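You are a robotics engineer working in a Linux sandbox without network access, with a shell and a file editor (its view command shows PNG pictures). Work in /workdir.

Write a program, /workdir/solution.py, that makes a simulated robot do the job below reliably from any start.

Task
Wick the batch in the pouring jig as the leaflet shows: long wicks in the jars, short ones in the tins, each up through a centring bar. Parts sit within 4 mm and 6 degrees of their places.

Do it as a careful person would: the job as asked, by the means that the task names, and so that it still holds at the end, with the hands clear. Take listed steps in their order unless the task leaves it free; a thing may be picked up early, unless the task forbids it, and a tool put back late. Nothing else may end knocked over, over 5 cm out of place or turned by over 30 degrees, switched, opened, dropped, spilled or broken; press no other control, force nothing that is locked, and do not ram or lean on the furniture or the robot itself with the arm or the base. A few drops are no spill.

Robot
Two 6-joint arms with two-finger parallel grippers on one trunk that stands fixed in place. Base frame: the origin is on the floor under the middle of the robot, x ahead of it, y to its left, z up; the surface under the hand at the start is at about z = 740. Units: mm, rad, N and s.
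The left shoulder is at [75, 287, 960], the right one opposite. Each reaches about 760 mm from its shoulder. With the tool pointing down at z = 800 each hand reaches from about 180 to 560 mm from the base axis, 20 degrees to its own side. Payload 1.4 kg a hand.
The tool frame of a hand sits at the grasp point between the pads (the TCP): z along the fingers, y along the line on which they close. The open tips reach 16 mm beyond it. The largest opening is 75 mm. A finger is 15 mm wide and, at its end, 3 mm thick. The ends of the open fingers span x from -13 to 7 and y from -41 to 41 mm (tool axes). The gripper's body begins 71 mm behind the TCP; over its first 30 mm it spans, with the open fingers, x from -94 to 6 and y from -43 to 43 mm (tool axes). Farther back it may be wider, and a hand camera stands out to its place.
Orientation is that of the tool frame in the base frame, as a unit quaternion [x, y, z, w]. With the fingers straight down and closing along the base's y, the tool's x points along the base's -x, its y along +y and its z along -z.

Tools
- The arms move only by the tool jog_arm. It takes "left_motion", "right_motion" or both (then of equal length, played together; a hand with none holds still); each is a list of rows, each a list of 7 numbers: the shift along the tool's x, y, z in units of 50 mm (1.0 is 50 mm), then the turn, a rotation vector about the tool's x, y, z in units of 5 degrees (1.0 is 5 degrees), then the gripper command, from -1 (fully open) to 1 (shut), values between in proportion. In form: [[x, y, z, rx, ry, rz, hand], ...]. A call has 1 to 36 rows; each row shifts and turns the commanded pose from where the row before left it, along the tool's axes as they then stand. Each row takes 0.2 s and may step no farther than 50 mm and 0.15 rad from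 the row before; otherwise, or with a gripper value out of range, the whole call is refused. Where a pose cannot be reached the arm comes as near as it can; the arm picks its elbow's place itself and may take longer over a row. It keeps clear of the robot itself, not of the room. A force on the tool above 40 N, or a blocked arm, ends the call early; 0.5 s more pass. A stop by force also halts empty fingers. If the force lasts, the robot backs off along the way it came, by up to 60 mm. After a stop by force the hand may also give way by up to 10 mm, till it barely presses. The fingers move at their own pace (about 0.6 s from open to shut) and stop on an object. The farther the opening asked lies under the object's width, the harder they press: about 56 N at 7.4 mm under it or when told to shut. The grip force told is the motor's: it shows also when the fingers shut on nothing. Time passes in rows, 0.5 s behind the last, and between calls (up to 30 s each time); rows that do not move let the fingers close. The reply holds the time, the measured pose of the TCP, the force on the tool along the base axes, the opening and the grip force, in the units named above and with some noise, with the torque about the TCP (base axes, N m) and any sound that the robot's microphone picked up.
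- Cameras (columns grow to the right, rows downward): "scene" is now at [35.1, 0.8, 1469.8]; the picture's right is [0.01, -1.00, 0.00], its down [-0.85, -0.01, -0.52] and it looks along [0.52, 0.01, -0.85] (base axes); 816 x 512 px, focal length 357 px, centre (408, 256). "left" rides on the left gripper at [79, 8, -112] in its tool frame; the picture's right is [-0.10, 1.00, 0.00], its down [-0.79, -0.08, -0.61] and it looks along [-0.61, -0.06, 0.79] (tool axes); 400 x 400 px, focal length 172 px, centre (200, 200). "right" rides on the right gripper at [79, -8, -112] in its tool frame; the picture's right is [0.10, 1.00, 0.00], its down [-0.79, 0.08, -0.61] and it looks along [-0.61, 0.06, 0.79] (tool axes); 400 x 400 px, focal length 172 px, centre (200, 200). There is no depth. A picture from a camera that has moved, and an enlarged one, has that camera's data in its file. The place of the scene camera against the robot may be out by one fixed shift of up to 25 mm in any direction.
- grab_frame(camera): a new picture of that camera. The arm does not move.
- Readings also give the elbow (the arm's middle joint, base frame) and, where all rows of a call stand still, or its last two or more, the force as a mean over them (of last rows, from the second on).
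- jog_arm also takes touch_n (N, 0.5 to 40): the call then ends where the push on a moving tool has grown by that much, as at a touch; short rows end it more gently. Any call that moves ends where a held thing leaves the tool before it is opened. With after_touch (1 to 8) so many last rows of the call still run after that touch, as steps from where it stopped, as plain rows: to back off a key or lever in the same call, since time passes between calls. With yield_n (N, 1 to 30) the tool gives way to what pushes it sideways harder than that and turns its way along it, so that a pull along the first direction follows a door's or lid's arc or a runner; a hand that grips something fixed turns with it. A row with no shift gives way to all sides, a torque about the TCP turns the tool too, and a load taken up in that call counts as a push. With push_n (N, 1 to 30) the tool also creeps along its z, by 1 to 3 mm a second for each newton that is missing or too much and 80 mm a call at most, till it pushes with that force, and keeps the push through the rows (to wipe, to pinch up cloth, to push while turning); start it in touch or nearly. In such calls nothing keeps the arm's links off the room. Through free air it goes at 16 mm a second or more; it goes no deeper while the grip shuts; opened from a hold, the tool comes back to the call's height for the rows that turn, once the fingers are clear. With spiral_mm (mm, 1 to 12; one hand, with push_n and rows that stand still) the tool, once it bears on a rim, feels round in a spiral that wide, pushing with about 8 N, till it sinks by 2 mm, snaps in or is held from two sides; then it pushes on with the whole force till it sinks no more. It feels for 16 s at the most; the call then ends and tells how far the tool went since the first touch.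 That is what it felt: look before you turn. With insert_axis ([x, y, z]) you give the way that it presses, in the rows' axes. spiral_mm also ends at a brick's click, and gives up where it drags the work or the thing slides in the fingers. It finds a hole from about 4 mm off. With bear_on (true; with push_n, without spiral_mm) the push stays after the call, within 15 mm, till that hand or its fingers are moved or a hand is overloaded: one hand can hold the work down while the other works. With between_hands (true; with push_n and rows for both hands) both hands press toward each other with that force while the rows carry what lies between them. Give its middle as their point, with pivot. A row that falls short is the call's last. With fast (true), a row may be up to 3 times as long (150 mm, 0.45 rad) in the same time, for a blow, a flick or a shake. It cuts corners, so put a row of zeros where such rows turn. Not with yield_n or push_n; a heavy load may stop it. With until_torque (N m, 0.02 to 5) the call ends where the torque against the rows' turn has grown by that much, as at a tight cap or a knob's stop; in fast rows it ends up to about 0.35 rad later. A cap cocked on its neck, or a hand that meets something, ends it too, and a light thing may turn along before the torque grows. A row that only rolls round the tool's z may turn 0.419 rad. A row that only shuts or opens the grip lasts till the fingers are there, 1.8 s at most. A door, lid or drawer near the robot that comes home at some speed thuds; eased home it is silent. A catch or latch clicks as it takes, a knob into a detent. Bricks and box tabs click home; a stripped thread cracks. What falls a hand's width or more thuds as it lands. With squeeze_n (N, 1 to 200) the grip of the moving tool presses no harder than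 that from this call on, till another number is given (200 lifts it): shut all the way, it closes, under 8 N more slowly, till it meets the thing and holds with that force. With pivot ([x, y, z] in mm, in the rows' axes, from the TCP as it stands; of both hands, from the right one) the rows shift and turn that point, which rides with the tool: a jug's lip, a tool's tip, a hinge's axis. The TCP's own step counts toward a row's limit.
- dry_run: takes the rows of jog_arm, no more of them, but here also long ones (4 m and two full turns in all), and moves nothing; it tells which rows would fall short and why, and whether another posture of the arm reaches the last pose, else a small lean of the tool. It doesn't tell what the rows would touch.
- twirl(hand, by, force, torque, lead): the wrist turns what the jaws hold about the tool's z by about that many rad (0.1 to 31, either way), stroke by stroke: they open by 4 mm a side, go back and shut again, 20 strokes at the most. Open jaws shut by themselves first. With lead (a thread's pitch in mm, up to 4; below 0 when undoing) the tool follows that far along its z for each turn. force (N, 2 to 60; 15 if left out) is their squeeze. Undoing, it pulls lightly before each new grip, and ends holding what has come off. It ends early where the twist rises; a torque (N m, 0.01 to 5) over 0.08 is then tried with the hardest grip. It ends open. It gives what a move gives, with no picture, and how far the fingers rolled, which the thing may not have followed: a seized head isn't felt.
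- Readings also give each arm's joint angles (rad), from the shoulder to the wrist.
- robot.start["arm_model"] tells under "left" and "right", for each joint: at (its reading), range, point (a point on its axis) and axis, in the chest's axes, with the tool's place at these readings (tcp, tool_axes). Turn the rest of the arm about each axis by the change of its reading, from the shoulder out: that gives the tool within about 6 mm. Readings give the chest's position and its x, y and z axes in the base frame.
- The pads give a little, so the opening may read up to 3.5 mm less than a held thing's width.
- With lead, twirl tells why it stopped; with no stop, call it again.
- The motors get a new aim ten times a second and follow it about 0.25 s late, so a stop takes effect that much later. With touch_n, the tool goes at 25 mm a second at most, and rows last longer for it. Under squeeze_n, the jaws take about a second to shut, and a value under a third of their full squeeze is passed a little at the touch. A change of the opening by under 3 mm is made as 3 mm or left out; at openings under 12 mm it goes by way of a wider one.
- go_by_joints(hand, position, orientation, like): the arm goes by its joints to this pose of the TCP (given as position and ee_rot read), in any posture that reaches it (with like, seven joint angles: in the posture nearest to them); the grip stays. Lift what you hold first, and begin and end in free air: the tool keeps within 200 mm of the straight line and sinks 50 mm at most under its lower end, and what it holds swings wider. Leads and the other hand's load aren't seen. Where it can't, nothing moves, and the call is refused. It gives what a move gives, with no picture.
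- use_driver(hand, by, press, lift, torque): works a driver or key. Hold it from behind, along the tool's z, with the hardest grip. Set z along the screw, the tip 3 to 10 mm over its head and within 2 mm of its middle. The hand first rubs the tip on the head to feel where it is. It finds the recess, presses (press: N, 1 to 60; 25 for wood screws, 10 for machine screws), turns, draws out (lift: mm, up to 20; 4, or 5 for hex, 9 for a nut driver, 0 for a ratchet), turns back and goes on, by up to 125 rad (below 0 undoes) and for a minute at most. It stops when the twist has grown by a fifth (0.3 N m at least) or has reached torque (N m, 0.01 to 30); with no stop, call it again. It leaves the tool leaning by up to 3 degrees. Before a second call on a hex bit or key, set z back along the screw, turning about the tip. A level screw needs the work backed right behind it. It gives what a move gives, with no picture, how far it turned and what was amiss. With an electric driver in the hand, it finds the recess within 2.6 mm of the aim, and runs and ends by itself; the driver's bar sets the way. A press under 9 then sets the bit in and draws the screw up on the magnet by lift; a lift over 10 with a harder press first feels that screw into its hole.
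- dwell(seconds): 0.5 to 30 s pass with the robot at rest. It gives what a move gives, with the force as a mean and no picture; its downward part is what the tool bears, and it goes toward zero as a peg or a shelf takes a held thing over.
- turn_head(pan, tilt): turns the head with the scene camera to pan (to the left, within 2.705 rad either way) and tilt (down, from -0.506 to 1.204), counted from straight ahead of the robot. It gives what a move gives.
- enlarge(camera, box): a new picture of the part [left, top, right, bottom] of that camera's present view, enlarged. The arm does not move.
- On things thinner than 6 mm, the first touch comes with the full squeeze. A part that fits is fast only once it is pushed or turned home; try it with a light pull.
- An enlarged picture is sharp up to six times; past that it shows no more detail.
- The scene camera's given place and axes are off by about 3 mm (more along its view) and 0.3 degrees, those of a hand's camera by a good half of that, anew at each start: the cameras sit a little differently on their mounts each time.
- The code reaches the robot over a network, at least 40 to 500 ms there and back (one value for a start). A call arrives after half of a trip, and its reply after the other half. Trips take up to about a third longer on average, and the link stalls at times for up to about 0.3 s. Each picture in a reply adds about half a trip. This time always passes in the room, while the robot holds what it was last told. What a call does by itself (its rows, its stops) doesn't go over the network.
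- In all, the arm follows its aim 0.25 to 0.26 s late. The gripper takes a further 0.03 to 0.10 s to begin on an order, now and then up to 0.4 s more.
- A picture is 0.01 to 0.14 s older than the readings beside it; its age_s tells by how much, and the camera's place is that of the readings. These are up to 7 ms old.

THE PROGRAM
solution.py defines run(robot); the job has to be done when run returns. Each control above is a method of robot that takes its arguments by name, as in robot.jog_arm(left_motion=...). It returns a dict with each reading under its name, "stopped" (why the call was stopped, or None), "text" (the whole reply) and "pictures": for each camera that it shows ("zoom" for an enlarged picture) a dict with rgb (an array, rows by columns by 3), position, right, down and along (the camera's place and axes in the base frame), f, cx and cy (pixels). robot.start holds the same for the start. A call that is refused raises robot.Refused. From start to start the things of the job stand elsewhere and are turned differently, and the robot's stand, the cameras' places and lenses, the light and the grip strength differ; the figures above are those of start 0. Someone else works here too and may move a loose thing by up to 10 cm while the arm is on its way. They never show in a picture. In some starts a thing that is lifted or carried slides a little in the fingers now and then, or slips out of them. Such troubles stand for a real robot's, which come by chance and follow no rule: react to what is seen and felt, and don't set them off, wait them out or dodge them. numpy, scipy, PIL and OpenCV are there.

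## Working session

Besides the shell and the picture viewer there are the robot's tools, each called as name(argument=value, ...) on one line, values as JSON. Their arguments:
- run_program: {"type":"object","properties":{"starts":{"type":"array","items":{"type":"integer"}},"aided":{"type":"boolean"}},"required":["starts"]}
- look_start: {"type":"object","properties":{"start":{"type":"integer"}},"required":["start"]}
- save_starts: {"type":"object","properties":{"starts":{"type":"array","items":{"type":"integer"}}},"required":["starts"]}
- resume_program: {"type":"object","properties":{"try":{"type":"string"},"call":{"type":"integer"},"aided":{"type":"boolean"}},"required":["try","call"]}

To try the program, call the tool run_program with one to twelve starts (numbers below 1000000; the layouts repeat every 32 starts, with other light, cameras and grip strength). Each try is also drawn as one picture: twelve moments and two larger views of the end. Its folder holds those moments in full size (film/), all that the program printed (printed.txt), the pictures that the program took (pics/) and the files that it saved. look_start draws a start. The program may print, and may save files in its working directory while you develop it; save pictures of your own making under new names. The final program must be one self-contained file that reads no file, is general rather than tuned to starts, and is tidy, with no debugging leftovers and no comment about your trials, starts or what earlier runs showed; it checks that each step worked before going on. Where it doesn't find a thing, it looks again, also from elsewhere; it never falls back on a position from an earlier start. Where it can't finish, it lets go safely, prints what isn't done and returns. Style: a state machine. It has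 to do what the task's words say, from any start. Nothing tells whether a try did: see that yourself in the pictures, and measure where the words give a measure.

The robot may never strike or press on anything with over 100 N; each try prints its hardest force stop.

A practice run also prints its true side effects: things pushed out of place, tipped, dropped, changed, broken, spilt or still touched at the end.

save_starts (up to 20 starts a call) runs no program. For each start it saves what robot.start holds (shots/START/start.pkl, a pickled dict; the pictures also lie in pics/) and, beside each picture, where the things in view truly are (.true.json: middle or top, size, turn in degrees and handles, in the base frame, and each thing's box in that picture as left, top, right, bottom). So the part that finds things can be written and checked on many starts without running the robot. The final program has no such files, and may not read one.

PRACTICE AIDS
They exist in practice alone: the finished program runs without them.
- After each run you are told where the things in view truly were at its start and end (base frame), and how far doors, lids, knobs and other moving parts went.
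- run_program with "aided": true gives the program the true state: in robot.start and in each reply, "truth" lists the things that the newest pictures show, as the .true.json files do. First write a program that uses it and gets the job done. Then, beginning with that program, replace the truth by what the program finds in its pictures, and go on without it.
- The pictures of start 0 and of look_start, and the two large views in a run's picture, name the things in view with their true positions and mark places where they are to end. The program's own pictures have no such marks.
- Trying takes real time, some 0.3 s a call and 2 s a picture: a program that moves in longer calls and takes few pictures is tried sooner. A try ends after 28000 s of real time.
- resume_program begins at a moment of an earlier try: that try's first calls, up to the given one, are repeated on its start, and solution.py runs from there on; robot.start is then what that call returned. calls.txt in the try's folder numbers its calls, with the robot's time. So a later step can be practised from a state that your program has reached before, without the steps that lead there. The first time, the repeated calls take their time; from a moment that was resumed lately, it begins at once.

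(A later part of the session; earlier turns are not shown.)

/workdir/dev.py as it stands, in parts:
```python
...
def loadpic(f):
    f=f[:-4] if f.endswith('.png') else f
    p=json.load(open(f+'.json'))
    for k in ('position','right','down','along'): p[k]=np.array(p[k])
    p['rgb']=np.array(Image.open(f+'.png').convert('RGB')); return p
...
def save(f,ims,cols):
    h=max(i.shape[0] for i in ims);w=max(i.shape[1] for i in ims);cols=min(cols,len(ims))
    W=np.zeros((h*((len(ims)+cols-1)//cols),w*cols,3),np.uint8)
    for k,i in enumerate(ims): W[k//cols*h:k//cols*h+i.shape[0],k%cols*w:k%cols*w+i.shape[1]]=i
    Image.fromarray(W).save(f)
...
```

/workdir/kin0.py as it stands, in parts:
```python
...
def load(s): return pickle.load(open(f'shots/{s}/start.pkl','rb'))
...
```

```bash
cd /workdir; cat src/50_plan.py src/60_job.py; cat harness.py build.sh
```

```text
# --------------------------------------------------------------------------------------
# Choosing grasps
# --------------------------------------------------------------------------------------

TILTS = np.radians([0, 8, 16, 24, 32, 38, 44, 50, 56])
PLATE = np.vstack([grid([163], np.arange(-436, 437, 8), [790, 810, 830, 850]),
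                   grid(np.arange(0, 160, 8), [-436, 436], [810, 850]),
                   grid(np.arange(0, 160, 16), np.arange(-432, 433, 16), [850])])
LEAST_GAP = 1.5


@functools.lru_cache(None)
def skin(kind):
    """Points on the thing's surface."""
    top = HEIGHT[kind]
    if kind in VESSELS:
        return np.vstack([compass(36) * VESSEL_RADIUS + z * UP for z in np.linspace(0, top, int(top / 9))])
    if kind in WICKS:
        stem = [compass(3) * 3 + z * UP for z in np.linspace(0, top + 2, int(top / 6))]
        return np.vstack([compass(12) * DISC_RADIUS, *stem])
    (x, y), spacing = HALF[kind], 3.5
    points = grid(*(np.linspace(-half, half, int(2 * half / spacing)) for half in (x, y)), [top, top / 2, 0])
    rim = (np.abs(points[:, 0]) == x) | (np.abs(points[:, 1]) == y)
    points = points[rim | (points[:, 2] == top) & (np.arange(len(points)) % 7 == 0)]
    tabs = grid(np.arange(-12, 13, 4), np.r_[-225:-205:4, 209:226:4], [8])
    return np.vstack([points, tabs]) if kind == JIG else points


@functools.lru_cache(None)
def gripper_table(opening):
    """The gripper's planes, evenly many to a piece, with more room asked for away from the tips."""
    pieces = [planes - [0, 0, 0, extra] for planes, extra in zip(gripper_faces(opening), (0, 0, 1, 1, 4, 4, 4, 4))]
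    most = max(map(len, pieces))
    return np.float32([np.resize(planes, (most, 4)) for planes in pieces])


class Obstacles:
    """Points that the gripper and its load must keep off."""

    def __init__(self, things, others):
        self.points = np.vstack([others, *(carry(thing.pose, skin(thing.kind)) for thing in things)])

    def near(self, point, distance=215):
        return Obstacles([], self.points[np.hypot(*(self.points - point)[:, :2].T) < distance])

    def gap(self, pose, opening, load=None):
        """About how near the gripper at this pose, with a load's planes, comes to anything."""
        corners = carry(pose, np.vstack(gripper_corners(opening)))
        over_table = corners[32:, 2].min() - TABLE - 5
        low = corners[:, 2].min() - (25 if load is None else 125)
        local = np.float32(carry(inverse(pose), self.points[self.points[:, 2] > low]))
        if not len(local):
            return over_table
        table = gripper_table(opening)
        apart = (table[..., :3] @ local.T + table[..., 3:]).max(1).min()
        if load is not None:
            apart = min(apart, (load[:, :3] @ local.T + load[:, 3:]).max(0).min())
        return min(apart, over_table)


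def grasp_pose(thing, azimuth, tilt, by_ends):
    """The tool's pose for taking an upright thing: a bar low by its sides, the others near the top."""
    axes = hand_axes(azimuth, tilt)
    if thing.kind == BAR:
        rise = 2.5 + 8 * np.cos(tilt) + 7.5 * np.sin(tilt)
        back = 3.0 * by_ends * turn('z', azimuth)[:, 0]
        return frame(thing.position + rise * UP - 8 * axes[:, 2] - back, axes)
    return frame(thing.top - (13 if thing.kind == JAR else 10) * UP, axes)


def hover_pose(thing, pose):
    """The pose straight above a grasp at which the fingertips are well over the thing."""
    tips = carry(pose, grid([-5, 7.5], [0], [16]))[:, 2].min()
    return shifted(pose, (thing.top[2] + 20 - tips) * UP)


def openings(kind, by_ends):
    """The openings with which the fingers can pass the thing, the preferred one first."""
    return (75,) if by_ends else (74, 65) if kind in VESSELS else (40, 29) if kind == BAR else (30, 18)


Grasp = collections.namedtuple('Grasp', 'cost arm azimuth tilt by_ends opening gap')


def grasps(thing, arms, obstacles, seated=False):
    """The best grasp of the thing for each arm, tilt and way of holding it."""
    obstacles, best = obstacles.near(thing.position), {}
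    if thing.kind == BAR:
        ways = [(heading(thing.pose) + k * np.pi / 2, k % 2 == 1) for k in range(4)]
    else:
        ways = [(azimuth, False) for azimuth in np.radians(np.arange(-180, 180, 15))]
    for arm, tilt in itertools.product(arms, TILTS):
        free = []
        for azimuth, by_ends in ways:
            pose = grasp_pose(thing, azimuth, tilt, by_ends)
            room = arm.leeway(pose)
            room = room if room < 0.05 else min(room, arm.leeway(hover_pose(thing, pose)) + 0.02)
            if room >= 0.05:
                cost = (tilt / 0.45) ** 2 + (max(0.25 - room, 0) / 0.1) ** 2 - 0.1 * room + 6 * by_ends
                free.append((cost, azimuth, by_ends, pose))
        for cost, azimuth, by_ends, pose in sorted(free, key=lambda entry: entry[0]):
            key = (arm.name, tilt, by_ends)
            choices = openings(thing.kind, by_ends)
            for rank, opening in enumerate(choices[-1:] if seated and thing.kind == BAR else choices):
                if key in best and best[key].cost <= cost + 1.5 * rank:
                    break
                gap = obstacles.gap(pose, opening)
                total = cost + 1.5 * rank + (max(13 - gap, 0) / 3.5) ** 2
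                if gap >= LEAST_GAP and (key not in best or total < best[key].cost):
                    best[key] = Grasp(total, arm, azimuth, tilt, by_ends, opening, gap)
    return best


def pair_up(takes, puts):
    """The cheapest way to take and put with one hold, as (cost, take, put)."""
    pairs = [(takes[key].cost + puts[key].cost, takes[key], puts[key]) for key in takes if key in puts]
    return min(pairs, key=lambda pair: pair[0], default=(np.inf, None, None))


def free_spots(cloth, obstacles, count):
    """Places on the table with room all round, near the middle of both arms' reach."""
    cloth = cloth[(cloth[:, 0] > 240) & (cloth[:, 0] < 600) & (np.abs(cloth[:, 1]) < 450)]
    room = cKDTree(obstacles.points[:, :2]).query(cloth[:, :2])[0]
    merit = np.minimum(room, 70) - 0.12 * np.hypot(cloth[:, 0] - 330, cloth[:, 1])
    spots = []
    for k in np.argsort(-merit):
        if room[k] > 28 and len(spots) < count and all(np.linalg.norm(cloth[k] - spot) > 35 for spot in spots):
            spots.append(cloth[k])
    return spots


def stopovers(kind, cloth, arms, obstacles):
    """Free places for a part to be set down on its way, each with its grasps."""
    found = []
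    for spot in free_spots(cloth, obstacles, 14):
        for yaw in np.radians(np.arange(-90, 90, 30)) if kind == BAR else [0.0]:
            place = standing(kind, spot, yaw)
            room = cKDTree(obstacles.near(spot).points[:, :2]).query(carry(place.pose, skin(kind))[:, :2])[0].min()
            if room > 12:
                found.append((place, grasps(place, arms, obstacles)))
    return found


# --------------------------------------------------------------------------------------
# The job
# --------------------------------------------------------------------------------------

STEPS = ((TIN, (1, 3)), (JAR, (0, 2, 4)), (SHORT_WICK, (1, 3)), (LONG_WICK, (0, 2, 4)),
         (BAR, (1, 3)), (BAR, (0, 2, 4)))
HIGH = TABLE + 155
DETOUR = 25.0


def layer(kind):
    """Where in a pocket's stack a part of this kind comes."""
    return 0 if kind in VESSELS else 1 if kind in WICKS else 2


def width(kind, by_ends):
    return 2 * (VESSEL_RADIUS if kind in VESSELS else STEM_RADIUS if kind in WICKS else HALF[BAR][not by_ends])


def lean(pose):
    return np.arccos(np.clip(pose[2, 2], -1, 1))


class State(enum.Enum):
    SURVEY, CALIBRATE, CHOOSE, APPROACH, GRASP, CARRY, SET_DOWN, CHECK, FINISH, DONE = range(10)


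class Job:
    """The state machine. Each state does its part, checks it and names the next state."""

    def __init__(self, robot):
        self.robot = robot
        self.arms = [Arm(robot, 'left'), Arm(robot, 'right')]
        self.jig, self.loose, self.stacks = None, [], [[] for _ in range(5)]
        self.head_fix, self.head_view = frame(), None
        self.around, self.cloth = np.zeros((0, 3)), np.zeros((0, 3))
        self.calibrated, self.setbacks = False, 0
        self.part = self.take = self.put = self.target = self.pocket = self.hold = None

    def run(self):
        state = State.SURVEY
        while state is not State.DONE:
            state = getattr(self, state.name.lower())()

    # What is known of the table

    @property
    def things(self):
        return [self.jig, *self.loose, *itertools.chain(*self.stacks)]

    @property
    def arm(self):
        return self.take.arm

    def obstacles(self, *apart_from):
        shift = np.mean([arm.errors[12:15] for arm in self.arms], 0)
        return Obstacles([thing for thing in self.things if thing not in apart_from],
                         np.vstack([self.around, PLATE + shift]))

    def seat(self, kind, pocket):
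        """The part as it should end in this pocket."""
        vessel = TIN if pocket % 2 else JAR
        height = HEIGHT[JIG] - POCKET_DEPTH + (0, FLOOR[vessel], HEIGHT[vessel] - LUG)[layer(kind)]
        return Thing(kind, self.jig.pose @ frame([0, PITCH * (2 - pocket), height]))

    def next_step(self):
        """The kind of part that the leaflet asks for next, and the pockets that still lack it."""
        for kind, pockets in STEPS:
            lacking = [pocket for pocket in pockets if len(self.stacks[pocket]) <= layer(kind)]
            if lacking:
                return kind, lacking
        return None, []

    def look_from_head(self, columns, rows):
        """A view of the table from the head, pasted from so many enlarged tiles."""
        if self.head_view is None:
            self.robot.turn_head(pan=0.0, tilt=1.0)
            self.head_view = View([self.robot.grab_frame(camera='scene')['pictures']['scene']])
        pixels = self.head_view.project(grid([175, 730], [-570, 530], [TABLE, TABLE + 100]))
        low, high = np.maximum(pixels.min(0), 0), np.minimum(pixels.max(0), self.head_view.grain.shape[::-1])
        size = (high - low - 6) / (columns, rows)
        tiles = [self.robot.enlarge(camera='scene', box=np.r_[corner, corner + size + 6].tolist())['pictures']['zoom']
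                 for corner in low + size * grid(range(columns), range(rows))]
        view = View(tiles)
        view.pose = self.head_fix @ view.pose
        return view

    def park(self, arm):
        if arm.aim is not None and not arm.parked:
            arm.travel(arm.pose_at(PARKED), HIGH, 45)
        if arm.aim is None or not arm.parked:
            arm.go_by_joints(PARKED)

    def setback(self, reason):
        """Note that a step failed, and start again from a look at the whole table."""
        print('Setback:', reason)
        self.setbacks += 1
        return State.SURVEY if self.setbacks < 6 else State.FINISH

    # States

    def survey(self):
        for arm in self.arms:
            self.park(arm)
        view = self.look_from_head(3, 2)
        if self.jig is None:
            given = view.pose
            self.jig = find_jig(view)
            if self.jig is None:
                return self.setback('the jig is not in view')
            self.head_fix = view.pose @ inverse(given)
        self.loose = []
        self.loose = find_parts(view, self.things)
        if not self.calibrated:
            self.around, self.cloth = surroundings(view, self.things)
        return State.CHOOSE if self.calibrated else State.CALIBRATE

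    def calibrate(self):
        """Let each hand see the jig from a few sides, to learn where it really is."""
        for arm in self.arms:
            located = 0
            for back, aside, azimuth, tilt in ((50, 70, -20, 0), (70, 20, -50, 28), (30, 120, 15, 22), (60, 60, -75, 5)):
                x, y = self.jig.position[:2] + (-back, arm.side * aside)
                axes = hand_axes(np.radians(arm.side * azimuth), np.radians(tilt))
                pose = arm.within_reach(frame([x, y, HIGH + 25], axes))
                if arm.leeway(pose) > 0.05 and arm.travel(pose, HIGH + 25, 45):
                    view = arm.look(carry(arm.pose, grid([0], [-50, 50], [-20, 20])))
                    if arm.mount is arm.given_mount:
                        arm.centre_camera(view)
                    located += arm.locate(view, self.things)
            self.park(arm)
            if not located:
                return self.setback(f'the {arm.name} hand does not see the jig')
        self.calibrated = True
        return State.CHOOSE

    def choose(self):
        """Pick the next part, its pocket and the grasp; by way of a free place if need be."""
        kind, pockets = self.next_step()
        if kind is None:
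            return State.FINISH
        parts = [part for part in self.loose if part.kind == kind]
        if not parts:
            return self.setback(f'no {kind} is in view')
        takes = {part: grasps(part, self.arms, self.obstacles(part)) for part in parts}
        puts = {pocket: grasps(self.seat(kind, pocket), self.arms, self.obstacles(*self.stacks[pocket] * (kind == BAR)), True)
                for pocket in pockets}
        ways = [[pair_up(takes[part], puts[pocket]) for pocket in pockets] for part in parts]
        costs = np.array([[way[0] for way in row] for row in ways])
        row, column = min(zip(*linear_sum_assignment(np.minimum(costs, DETOUR))), key=lambda cell: costs[cell])
        self.part, self.pocket = parts[row], pockets[column]
        best, self.take, self.put = ways[row][column]
        self.target = self.seat(kind, self.pocket)
        if best > DETOUR:
            pocket = self.pocket
            for place, there in stopovers(kind, self.cloth, self.arms, self.obstacles(self.part)):
                cost, take, put = pair_up(takes[self.part], there)
                cost += 8 + pair_up(there, puts[pocket])[0]
                if cost < best:
                    best, self.take, self.put, self.target, self.pocket = cost, take, put, place, None
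        return State.APPROACH if np.isfinite(best) else self.setback(f'no hand can take the {kind}')

    def grasp_now(self):
        """The chosen grasp, on the part as it is now believed to stand."""
        azimuth = self.take.azimuth
        if self.part.kind == BAR:
            azimuth += wrap(heading(self.part.pose) - azimuth, np.pi / 2)
        return grasp_pose(self.part, azimuth, self.take.tilt, self.take.by_ends)

    def watch_part(self):
        """Look at the part from the hand. False if it or one of its neighbours has been moved."""
        part, before = self.part, self.part.position
        view = self.arm.look(carry(part.pose, skin(part.kind)))
        return (self.arm.locate(view, self.things, {part: on_table(part.kind, 3)})
                and sighted(view, part, self.things) and np.linalg.norm(part.position - before) < 6
                and not any(gone(view, thing, self.things) for thing in self.loose))

    def approach(self):
        arm = self.arm
        for other in self.arms:
            if other is not arm:
                self.park(other)
        arm.set_opening(self.take.opening)
        if not arm.travel(self.grasp_now(), HIGH, 45):
            return self.setback('the arm was stopped on its way')
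        if not self.watch_part():
            return self.setback(f'things have moved round the {self.part.kind}')
        if not (arm.glide(hover_pose(self.part, self.grasp_now()), 25) and self.watch_part()):
            return self.setback(f'things have moved round the {self.part.kind}')
        return State.GRASP

    def grasp(self):
        arm, part, take = self.arm, self.part, self.take
        room = min(take.gap, (take.opening - width(part.kind, take.by_ends)) / 2)
        across, pinch = np.clip(room / 4, 0.6, 1.5), 8 * UP
        arm.settle(shifted(hover_pose(part, self.grasp_now()), -12 * UP), pinch, across, 3)
        arm.glide(self.grasp_now(), 10, learn=False)
        if not self.watch_part():
            return self.setback(f'the {part.kind} is not between the fingers')
        arm.settle(self.grasp_now(), pinch, 1.5)
        self.hold = inverse(arm.pose) @ part.pose
        self.hold[1, 3] -= carry(self.hold, (inverse(part.pose) @ arm.pose)[2, 3] * UP)[1]
        arm.work_fingers(0)
        if not self.gripping():
            arm.work_fingers(take.opening)
            return self.setback(f'the fingers missed the {part.kind}')
        self.loose.remove(part)
        return State.CARRY

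    def gripping(self):
        wanted = width(self.part.kind, self.take.by_ends)
        return max(wanted - 4, 0.7) < self.arm.opening < wanted + 2.5

    def watch_load(self, *also):
        """Look from the hand: where it is, and how the part sits in it. False if the part is lost."""
        arm, part = self.arm, self.part
        part.pose = arm.pose @ self.hold
        view = arm.look(np.vstack([carry(thing.pose, skin(thing.kind)) for thing in (part, *also)]))
        arm.locate(view, self.things, screens=[part])
        part.pose = tool = arm.pose
        part.pose = tool @ self.hold
        arm_of = np.cross(np.eye(3), part.position - tool[:3, 3]).T
        to_step = np.block([[np.eye(3), arm_of], [np.zeros((3, 3)), np.eye(3)]]) @ np.kron(np.eye(2), tool[:3, :3])
        belief = to_step @ spread(2.5, 0.8, 2.5, 1.5, 4, 1.5) @ to_step.T
        part.pose = nudge(part.pose, hunt(view, edges(view, part, self.things), part.position, belief, 400))
        fit(view, {part: belief}, self.things, reaches=(2, 1.5, 1.2))
        self.hold = inverse(tool) @ part.pose
        return self.gripping() and sighted(view, part, self.things)

    def put_now(self, rise=0.0, at=None):
        """The tool's pose that has the part, as it sits in the hand, upright over its place."""
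        axes = hand_axes(self.put.azimuth, self.put.tilt)
        upright = axes @ self.hold[:3, 2]
        axes = Rotation.from_rotvec(unit(np.cross(upright, UP)) * np.arccos(min(upright[2], 1))).as_matrix() @ axes
        if self.part.kind == BAR:
            axes = turn('z', wrap(heading(self.target.pose) - heading(axes @ self.hold[:3, :3]), np.pi)) @ axes
        place = self.target.position if at is None else np.r_[at[:2], self.target.position[2]]
        return frame(place + rise * UP - axes @ self.hold[:3, 3], axes)

    def lost_load(self):
        self.arm.work_fingers(self.take.opening)
        return self.setback(f'the {self.part.kind} has left the fingers')

    def carry(self):
        arm, part = self.arm, self.part
        if not (arm.glide(shifted(arm.pose, 25 * UP), 10) and self.watch_load()):
            return self.lost_load()
        obstacles, load = self.obstacles(), faces(carry(self.hold, skin(part.kind)))
        opening, goal = round(arm.opening), self.put_now(self.entry() + 15)
        height = HIGH + HEIGHT[part.kind]
        while height > max(arm.pose[2, 3], goal[2, 3]) and all(
                obstacles.near(pose[:3, 3]).gap(pose, opening, load) > 15 for pose in arm.route(goal, height - 8, 12)):
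            height -= 8
        if not (arm.travel(goal, height, 25) and self.watch_load(self.target)):
            return self.lost_load()
        return State.SET_DOWN

    def entry(self):
        """How high over its place the part is when it is about to enter it."""
        if self.pocket is None:
            return 0.0
        stack = self.stacks[self.pocket]
        return POCKET_DEPTH if not stack else stack[-1].top[2] - self.target.position[2] - LUG * (self.part.kind == BAR)

    def set_down(self):
        arm, part, entry = self.arm, self.part, self.entry()
        stack = [] if self.pocket is None else self.stacks[self.pocket]
        tip = stack[1].top if len(stack) > 1 else None
        if not (arm.glide(self.put_now(entry + 7, tip), 15) and self.watch_load(self.target)):
            return self.lost_load()
        foot = self.hold[:3, 3]
        arm.settle(self.put_now(entry + 4, tip), foot, 0.7 if part.kind not in WICKS else 2.0)
        if stack:
            if tip is not None:
                arm.glide(self.put_now(entry - 14, tip), 4, learn=False)
            if not (arm.glide(self.put_now(8), 8, learn=False) and self.watch_load(self.target)):
                return self.lost_load()
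            arm.settle(self.put_now(7 if part.kind == BAR else 4), self.hold[:3, 3], 0.7)
        arm.glide(self.put_now(-1.0), 3, learn=False)
        part.pose = arm.pose @ self.hold
        arm.work_fingers(self.put.opening)
        return State.CHECK

    def check(self):
        """Draw the hand back and see that the part is where it should be."""
        arm, part = self.arm, self.part
        part.pose = self.target.pose
        stack = [] if self.pocket is None else self.stacks[self.pocket]
        highest = max([part, *stack], key=lambda thing: thing.top[2])
        arm.glide(hover_pose(highest, arm.pose), 10)
        (self.loose if self.pocket is None else stack).append(part)
        view = arm.look(carry(part.pose, skin(part.kind)))
        belief = on_table(part.kind, 3) if self.pocket is None else \
            spread(2, 2, 0.3 if part.kind in WICKS else 3, 3, 3, 5 * (part.kind == BAR))
        if not (arm.locate(view, self.things, {part: belief}) and sighted(view, part, self.things)):
            print('unsure of', part.kind)
        return State.CHOOSE

    def finish(self):
        for arm in self.arms:
            self.park(arm)
        self.look_from_head(3, 2)
        return State.DONE


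def run(robot):
    Job(robot).run()


# ---------------- development harness ----------------
import pickle as _pk, time as _time, traceback as _tb, os as _os
np.set_printoptions(precision=1, suppress=True, linewidth=220)
_U = np.r_[1, 1, 1, 57.3, 57.3, 57.3]
_NAME = {'amber jar': JAR, 'low tin': TIN, 'long wick': LONG_WICK, 'short wick': SHORT_WICK, 'centring bar': BAR}
class _G: n = 0; truth = None; t = 0; job = None; view = None; hook = None; force = None
class _Recorder:
    def __init__(s, robot): s._r, s.start, s.Refused, s.log = robot, robot.start, robot.Refused, []
    def __getattr__(s, name):
        def call(**kw):
            _G.n += 1
            try: r = getattr(s._r, name)(**kw)
            except s.Refused as e:
                s.log.append((name, kw, str(e))); print('REFUSED', name, e); raise
            d = dict(r); d['pictures'] = {k: {a: (cv2.imencode('.png', b, [16, 1])[1] if a == 'rgb' else b) for a, b in p.items()} for k, p in (r.get('pictures') or {}).items()}
            s.log.append((name, kw, d))
            if r.get('truth'): _G.truth = r['truth']
            _G.t = r.get('t', _G.t)
            if 'left_force' in r: _G.force = r
            if r.get('stopped'): print('  STOPPED #%d' % _G.n, r['stopped'])
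            extra = [l for l in r['text'].split('\n') if name == 'jog_arm' and not l.startswith(('t:', 'left', 'right', 'chest', 'head', 'truth'))]
            if extra: print('  TEXT #%d' % _G.n, extra)
            return r
        return call
def _true(part):
    """truth of the part relative to the believed pose (world shifted onto the true jig)"""
    if not _G.truth or _G.job.jig is None: return ''
    j = _G.job.jig.position; M = frame([385 + 50 * round((j[0] - 385) / 50), 20 + 50 * round((j[1] - 20) / 50), 740]) @ inverse(_G.job.jig.pose)
    c = carry(M, (part.position + part.top) / 2); L = [t for t in _G.truth if _NAME.get(t['name']) == part.kind]
    if not L: return 'true: unseen'
    t = min(L, key=lambda t: np.linalg.norm(c - t['centre']))
    return 'true-est %s tilt %s/%.1f' % (t['centre'] - c, t['tilt'], np.degrees(lean(part.pose))) + (' yaw %.1f' % np.degrees(wrap(np.radians(t['yaw']) - heading(M @ part.pose), np.pi)) if part.kind == BAR else '')
def _wrap(cls, name, after):
    f = getattr(cls, name)
    def g(self, *a, **k):
        p0 = self.pose if cls is Arm else None; n0 = _G.n
        r = f(self, *a, **k); after(self, r, p0, n0, *a, **k); return r
    setattr(cls, name, g)
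def _seen(what):
    def f(job, r, p0, n0, *a):
        p = job.part; v = _G.view; s = sighting(v, p, job.things)
        x = ''
        if what == 'load': x = 'hold %s axis %s open %.1f' % (job.hold[:3, 3], job.hold[:3, 2] * 57.3, job.arm.opening)
        if what == 'check': x = 'off %s top %s' % (step_between(job.target.pose, p.pose) * _U, p.top - job.target.top)
        print('  #%d %s %s s=%s loc %s | %s %s' % (_G.n, what, r if what != 'check' else '', s and round(s, 2), _G.loc, x, _true(p)))
        if _G.hook: _G.hook(what, job, v)
    return f
def _loc(arm, r, p0, n0, view, *a, **k):
    _G.view = view; _G.loc = step_between(p0, arm.pose) * _U if r else 'FAILED'
    if not _G.job.calibrated: print('  #%d cal' % _G.n, arm.name, _G.loc)
_wrap(Arm, 'locate', _loc)
_wrap(Arm, 'settle', lambda arm, r, p0, n0, goal, point, *a: print('  #%d settle %s n=%d from %s to %s' % (_G.n, r, _G.n - n0, carry(p0, point) - carry(goal, point), step_between(goal @ frame(point), arm.pose @ frame(point)) * _U)))
_wrap(Arm, 'glide', lambda arm, r, p0, n0, goal, *a, **k: _G.job.hold is not None and k and print('  #%d glide %s F %s' % (_G.n, step_between(goal @ frame(_G.job.hold[:3, 3]), arm.pose @ frame(_G.job.hold[:3, 3])) * _U, np.array(_G.force[arm.name + '_force']))))
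_wrap(Job, 'watch_part', _seen('part')); _wrap(Job, 'watch_load', _seen('load')); _wrap(Job, 'check', _seen('check'))
_wrap(Job, 'survey', lambda job, r, *a: print('#%d SURVEY' % _G.n, dict(collections.Counter(t.kind for t in job.loose)), [len(s) for s in job.stacks]))
def _chosen(job, r, *a):
    if r is State.APPROACH:
        t, p = job.take, job.put
        print('#%d t=%.0f CHOOSE %s at %s -> %s %s tilt %.0f az %.0f/%.0f%s open %d gap %.0f/%.0f' % (_G.n, _G.t, job.part.kind, job.part.position[:2], job.pocket if job.pocket is not None else job.target.position, t.arm.name, np.degrees(t.tilt), np.degrees(wrap(t.azimuth)), np.degrees(wrap(p.azimuth)), ' ENDS' * t.by_ends, t.opening, t.gap, p.gap))
_wrap(Job, 'choose', _chosen)
def run(robot):
    rec = _Recorder(robot); _G.n = 0; t0 = _time.time()
    try:
        _G.job = Job(rec); _G.job.run()
    except Exception: print(_tb.format_exc())
    finally:
        print('END calls %d t=%.0f real %.0f cpu %.0f' % (_G.n, _G.t, _time.time() - t0, _time.process_time()))
        if not getattr(robot, 'replay', False): _pk.dump((robot.start, rec.log), open('rec.pkl', 'wb'))
#!/bin/bash
# build.sh            -> core.py (module for offline use)
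# build.sh clean      -> also solution.py = core.py
# build.sh FILE...    -> also solution.py = core.py + FILEs
cd /workdir; cat src/[0-9]*.py > core.py
if [ "$1" = clean ]; then cp core.py solution.py; elif [ -n "$1" ]; then cat core.py "$@" > solution.py; fi
```

```bash
cd /workdir; ls runs/011_start3/pics | tail -32 | tr '\n' ' '; echo; ls runs/010_start5/pics | tail -32 | tr '\n' ' '; cat mont.py; cat dev.py; cat runs/011_start3/pics/288_zoom.json
```

```text
259_zoom.json 259_zoom.png 260_zoom.json 260_zoom.png 262_left.json 262_left.png 263_zoom.json 263_zoom.png 265_left.json 265_left.png 266_zoom.json 266_zoom.png 271_left.json 271_left.png 272_zoom.json 272_zoom.png 275_left.json 275_left.png 276_zoom.json 276_zoom.png 278_left.json 278_left.png 279_zoom.json 279_zoom.png 281_left.json 281_left.png 282_zoom.json 282_zoom.png 287_left.json 287_left.png 288_zoom.json 288_zoom.png 
241_left.json 241_left.png 242_zoom.json 242_zoom.png 244_left.json 244_left.png 245_zoom.json 245_zoom.png 247_left.json 247_left.png 248_zoom.json 248_zoom.png 252_left.json 252_left.png 254_zoom.json 254_zoom.png 263_left.json 263_left.png 264_zoom.json 264_zoom.png 267_left.json 267_left.png 268_zoom.json 268_zoom.png 270_left.json 270_left.png 271_zoom.json 271_zoom.png 274_left.json 274_left.png 275_zoom.json 275_zoom.png import sys
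from PIL import Image, ImageDraw
def mont(out,files,cols=2,scale=1.0,label=False):
    ims=[Image.open(f).convert('RGB') for f in files]
    w=int(max(i.width for i in ims)*scale);h=int(max(i.height for i in ims)*scale)
    W=Image.new('RGB',(w*cols,h*((len(ims)+cols-1)//cols)))
    for k,i in enumerate(ims):
        i=i.resize((int(i.width*scale),int(i.height*scale)),Image.LANCZOS)
        if label: ImageDraw.Draw(i).text((3,3),'/'.join(files[k].split('/')[-3:]).replace('/pics',''),fill=(255,255,0))
        W.paste(i,((k%cols)*w,(k//cols)*h))
    W.save(out)
if __name__=='__main__': mont(sys.argv[1],sys.argv[4:],int(sys.argv[2]),float(sys.argv[3]),True)
from core import *
import json,glob,pickle,time,sys,os
from PIL import Image
np.set_printoptions(precision=2,suppress=True,linewidth=200)
NAME={'amber jar':JAR,'low tin':TIN,'long wick':LONG_WICK,'short wick':SHORT_WICK,'centring bar':BAR}
def loadpic(f):
    f=f[:-4] if f.endswith('.png') else f
    p=json.load(open(f+'.json'))
    for k in ('position','right','down','along'): p[k]=np.array(p[k])
    p['rgb']=np.array(Image.open(f+'.png').convert('RGB')); return p
def rgb(v): return np.clip(np.exp(v.tone)-12,0,255).astype(np.uint8)
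def overlay(v,things,scale=1,im=None,col=(0,255,0)):
    if im is None: im=cv2.resize(rgb(v),None,fx=scale,fy=scale,interpolation=cv2.INTER_CUBIC)
    for t in things:
        for u in v.project(edges(v,t,things)[:,:3])*scale: cv2.circle(im,(int(u[0]),int(u[1])),1,col,-1)
    return im
def crop(v,things,t,half=60,size=400,marks=True):
    c=(t.position+t.top)/2;u=v.project(c);h=half*v.f/v.depth(c);s=size/(2*h)
    A=np.array([[s,0,-s*(u[0]-h-.5)-.5],[0,s,-s*(u[1]-h-.5)-.5]]);im=cv2.warpAffine(rgb(v),A,(size,size),flags=cv2.INTER_CUBIC)
    if marks:
        for th in things:
            for w in (v.project(edges(v,th,things)[:,:3])-u+h)*s:
                if 0<=w[0]<size and 0<=w[1]<size: im[int(w[1]),int(w[0])]=(0,255,0) if th is t else (255,0,255);im[max(int(w[1])-1,0),int(w[0])]=im[int(w[1]),int(w[0])]
    return im
def label(im,s): cv2.putText(im,str(s),(3,14),cv2.FONT_HERSHEY_SIMPLEX,.45,(255,255,255),1);return im
def save(f,ims,cols):
    h=max(i.shape[0] for i in ims);w=max(i.shape[1] for i in ims);cols=min(cols,len(ims))
    W=np.zeros((h*((len(ims)+cols-1)//cols),w*cols,3),np.uint8)
    for k,i in enumerate(ims): W[k//cols*h:k//cols*h+i.shape[0],k%cols*w:k%cols*w+i.shape[1]]=i
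    Image.fromarray(W).save(f)
def truth007(s):
    T={}
    for L in json.load(open(f'runs/007_start{s}/truth.json')):
        for t in L or []: T[(t['name'],tuple(t['centre']))]=t
    return [standing(NAME[t['name']],t['centre'],np.radians(t['yaw'])) for t in T.values() if t['name'] in NAME]
def head007(s): return View([loadpic(f) for f in sorted(glob.glob(f'runs/007_start{s}/pics/*_zoom.png'))])
{"position": [370.1, 26.6, 949.8], "right": [-0.1468, 0.9891, -0.0099], "down": [0.8406, 0.13, 0.5259], "along": [0.5214, 0.069, -0.8505], "f": 602.6, "cx": 198.8, "cy": 285.7, "age_s": 0.083}
```

```bash
cd /workdir; R=runs/011_start3/pics; S=runs/010_start5/pics; python mont.py v/m.png 4 0.8 $R/266_zoom.png $R/272_zoom.png $R/276_zoom.png $R/279_zoom.png $R/282_zoom.png $R/288_zoom.png $R/287_left.png $R/252_zoom.png 2>&1 || ls $R | tail -50; python -c "
from PIL import Image; print(Image.open('/workdir/runs/011_start3/pics/288_zoom.png').size)"
```

```text
Traceback (most recent call last):
  File "/workdir/mont.py", line 12, in <module>
    if __name__=='__main__': mont(sys.argv[1],sys.argv[4:],int(sys.argv[2]),float(sys.argv[3]),True)
                             ~~~~^^^^^^^^^^^^^^^^^^^^^^^^^^^^^^^^^^^^^^^^^^^^^^^^^^^^^^^^^^^^^^^^^^^
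  File "/workdir/mont.py", line 4, in mont
    ims=[Image.open(f).convert('RGB') for f in files]
         ~~~~~~~~~~^^^
FileNotFoundError: [Errno 2] No such file or directory: 'runs/011_start3/pics/252_zoom.png'
241_zoom.json
241_zoom.png
245_left.json
245_left.png
246_zoom.json
246_zoom.png
250_left.json
250_left.png
251_zoom.json
251_zoom.png
255_zoom.json
255_zoom.png
256_zoom.json
256_zoom.png
257_zoom.json
257_zoom.png
258_zoom.json
258_zoom.png
259_zoom.json
259_zoom.png
260_zoom.json
260_zoom.png
262_left.json
262_left.png
263_zoom.json
263_zoom.png
265_left.json
265_left.png
266_zoom.json
266_zoom.png
271_left.json
271_left.png
272_zoom.json
272_zoom.png
275_left.json
275_left.png
276_zoom.json
276_zoom.png
278_left.json
278_left.png
279_zoom.json
279_zoom.png
281_left.json
281_left.png
282_zoom.json
282_zoom.png
287_left.json
287_left.png
288_zoom.json
288_zoom.png
(400, 400)
```

```bash
cd /workdir; R=runs/011_start3/pics; python mont.py v/m.png 4 1.0 $R/251_zoom.png $R/266_zoom.png $R/272_zoom.png $R/276_zoom.png $R/279_zoom.png $R/282_zoom.png $R/288_zoom.png $R/287_left.png
```

```text
(no output)
```

View /workdir/v/m.png

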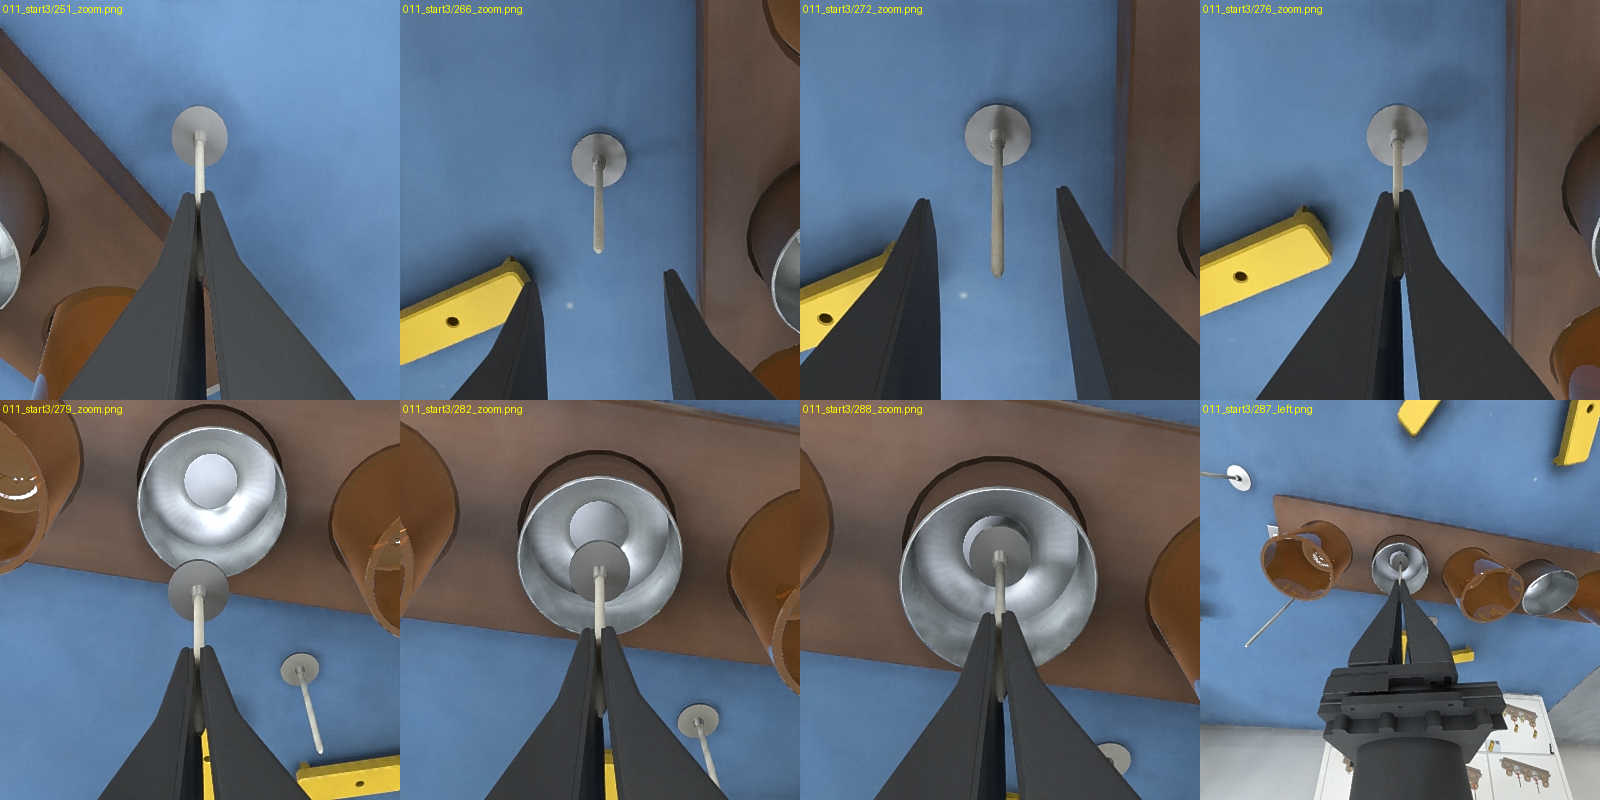

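```bash
cd /workdir; cat > t9.py <<'E'
from dev import *
R='runs/011_start3/pics/'
for n in (246,251,263,266,272,276,279,282,288):
    p=loadpic(R+f'{n}_zoom'); print(n,p['f'],p['cx'],p['cy'],p['position'],p['along'])
import glob
T=json.load(open(glob.glob('shots/3/pics/*scene.true.json')[0]))
for t in (T if isinstance(T,list) else T['things']):
    print(t)
ims=[]
for n in (272,276,288,251):
    im=np.array(Image.open(R+f'{n}_zoom.png').convert('RGB'))[90:300,130:270]
    ims.append(cv2.resize(im,None,fx=3,fy=3,interpolation=cv2.INTER_CUBIC))
save('v/m.png',ims,4)
E
python t9.py | cut -c1-260
```

```text
246 602.6 196.0 271.6 [303.9 161.7 913.4] [ 0.39  0.48 -0.78]
251 602.6 198.3 265.6 [302.2 162.  938.5] [ 0.39  0.48 -0.79]
263 602.6 192.5 405.9 [ 361.5  301.2 1006.9] [-0.06 -0.63 -0.78]
266 602.6 200.2 349.4 [363.1 300.8 959.6] [-0.06 -0.62 -0.78]
272 602.6 192.8 266.1 [362.1 300.2 912.4] [-0.06 -0.61 -0.79]
276 602.6 196.3 264.6 [362.2 300.3 936.1] [-0.06 -0.61 -0.79]
279 602.6 197.4 320.2 [ 363.5   24.5 1016.3] [ 0.6   0.06 -0.79]
282 602.6 198.4 301.0 [363.9  27.  985. ] [ 0.56  0.07 -0.83]
288 602.6 198.8 285.7 [370.1  26.6 949.8] [ 0.52  0.07 -0.85]
{'name': 'amber jar', 'centre': [525.0, 355.0, 774.0], 'size': [54.0, 54.0, 68.0], 'yaw': 177.0, 'tilt': 0, 'foot_top_z': [740.0, 808.0], 'box': [292, 192, 310, 222]}
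{'name': 'long wick', 'centre': [377.0, -192.0, 789.0], 'size': [20.0, 20.0, 98.0], 'yaw': -88.0, 'tilt': 0, 'foot_top_z': [740.0, 838.0], 'box': [507, 269, 524, 292]}
{'name': 'centring bar', 'centre': [289.0, 170.0, 748.0], 'size': [70.0, 20.0, 16.0], 'yaw': 20.0, 'tilt': 0, 'foot_top_z': [740.0, 756.0], 'box': [343, 289, 356, 320]}
{'name': 'low tin', 'centre': [615.0, 246.0, 760.0], 'size': [54.0, 54.0, 40.0], 'yaw': 14.0, 'tilt': 0, 'foot_top_z': [740.0, 780.0], 'box': [335, 175, 357, 199]}
{'name': 'short wick', 'centre': [353.0, 225.0, 775.0], 'size': [20.0, 20.0, 70.0], 'yaw': -60.0, 'tilt': 0, 'foot_top_z': [740.0, 810.0], 'box': [326, 264, 337, 282]}
{'name': 'centring bar', 'centre': [582.0, 65.0, 748.0], 'size': [70.0, 20.0, 16.0], 'yaw': -173.0, 'tilt': 0, 'foot_top_z': [740.0, 756.0], 'box': [407, 194, 415, 218]}
{'name': 'amber jar', 'centre': [304.0, 378.0, 774.0], 'size': [54.0, 54.0, 68.0], 'yaw': 97.0, 'tilt': 0, 'foot_top_z': [740.0, 808.0], 'box': [238, 266, 275, 301]}
{'name': 'long wick', 'centre': [384.0, -124.0, 789.0], 'size': [20.0, 20.0, 98.0], 'yaw': -121.0, 'tilt': 0, 'foot_top_z': [740.0, 838.0], 'box': [477, 262, 490, 286]}
{'name': 'centring bar', 'centre': [586.0, 154.0, 748.0], 'size': [70.0, 20.0, 16.0], 'yaw': -70.0, 'tilt': 0, 'foot_top_z': [740.0, 756.0], 'box': [369, 195, 391, 205]}
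{'name': 'low tin', 'centre': [615.0, -91.0, 760.0], 'size': [54.0, 54.0, 40.0], 'yaw': 108.0, 'tilt': 0, 'foot_top_z': [740.0, 780.0], 'box': [460, 186, 483, 211]}
{'name': 'short wick', 'centre': [525.0, 104.0, 775.0], 'size': [20.0, 20.0, 70.0], 'yaw': -92.0, 'tilt': 0, 'foot_top_z': [740.0, 810.0], 'box': [390, 207, 397, 227]}
{'name': 'centring bar', 'centre': [295.0, 46.0, 748.0], 'size': [70.0, 20.0, 16.0], 'yaw': -32.0, 'tilt': 0, 'foot_top_z': [740.0, 756.0], 'box': [391, 294, 417, 323]}
{'name': 'amber jar', 'centre': [518.0, 171.0, 774.0], 'size': [54.0, 54.0, 68.0], 'yaw': -86.0, 'tilt': 0, 'foot_top_z': [740.0, 808.0], 'box': [353, 199, 378, 232]}
{'name': 'long wick', 'centre': [504.0, -83.0, 789.0], 'size': [20.0, 20.0, 98.0], 'yaw': -90.0, 'tilt': 0, 'foot_top_z': [740.0, 838.0], 'box': [462, 214, 472, 241]}
{'name': 'centring bar', 'centre': [272.0, -36.0, 748.0], 'size': [70.0, 20.0, 16.0], 'yaw': -89.0, 'tilt': 0, 'foot_top_z': [740.0, 756.0], 'box': [424, 316, 457, 330]}
{'name': 'rotor hub', 'centre': [340.0, -390.0, 755.0], 'size': [56.0, 56.0, 31.0], 'yaw': -90.0, 'tilt': 0, 'foot_top_z': [740.0, 771.0], 'box': [589, 296, 622, 325]}
```

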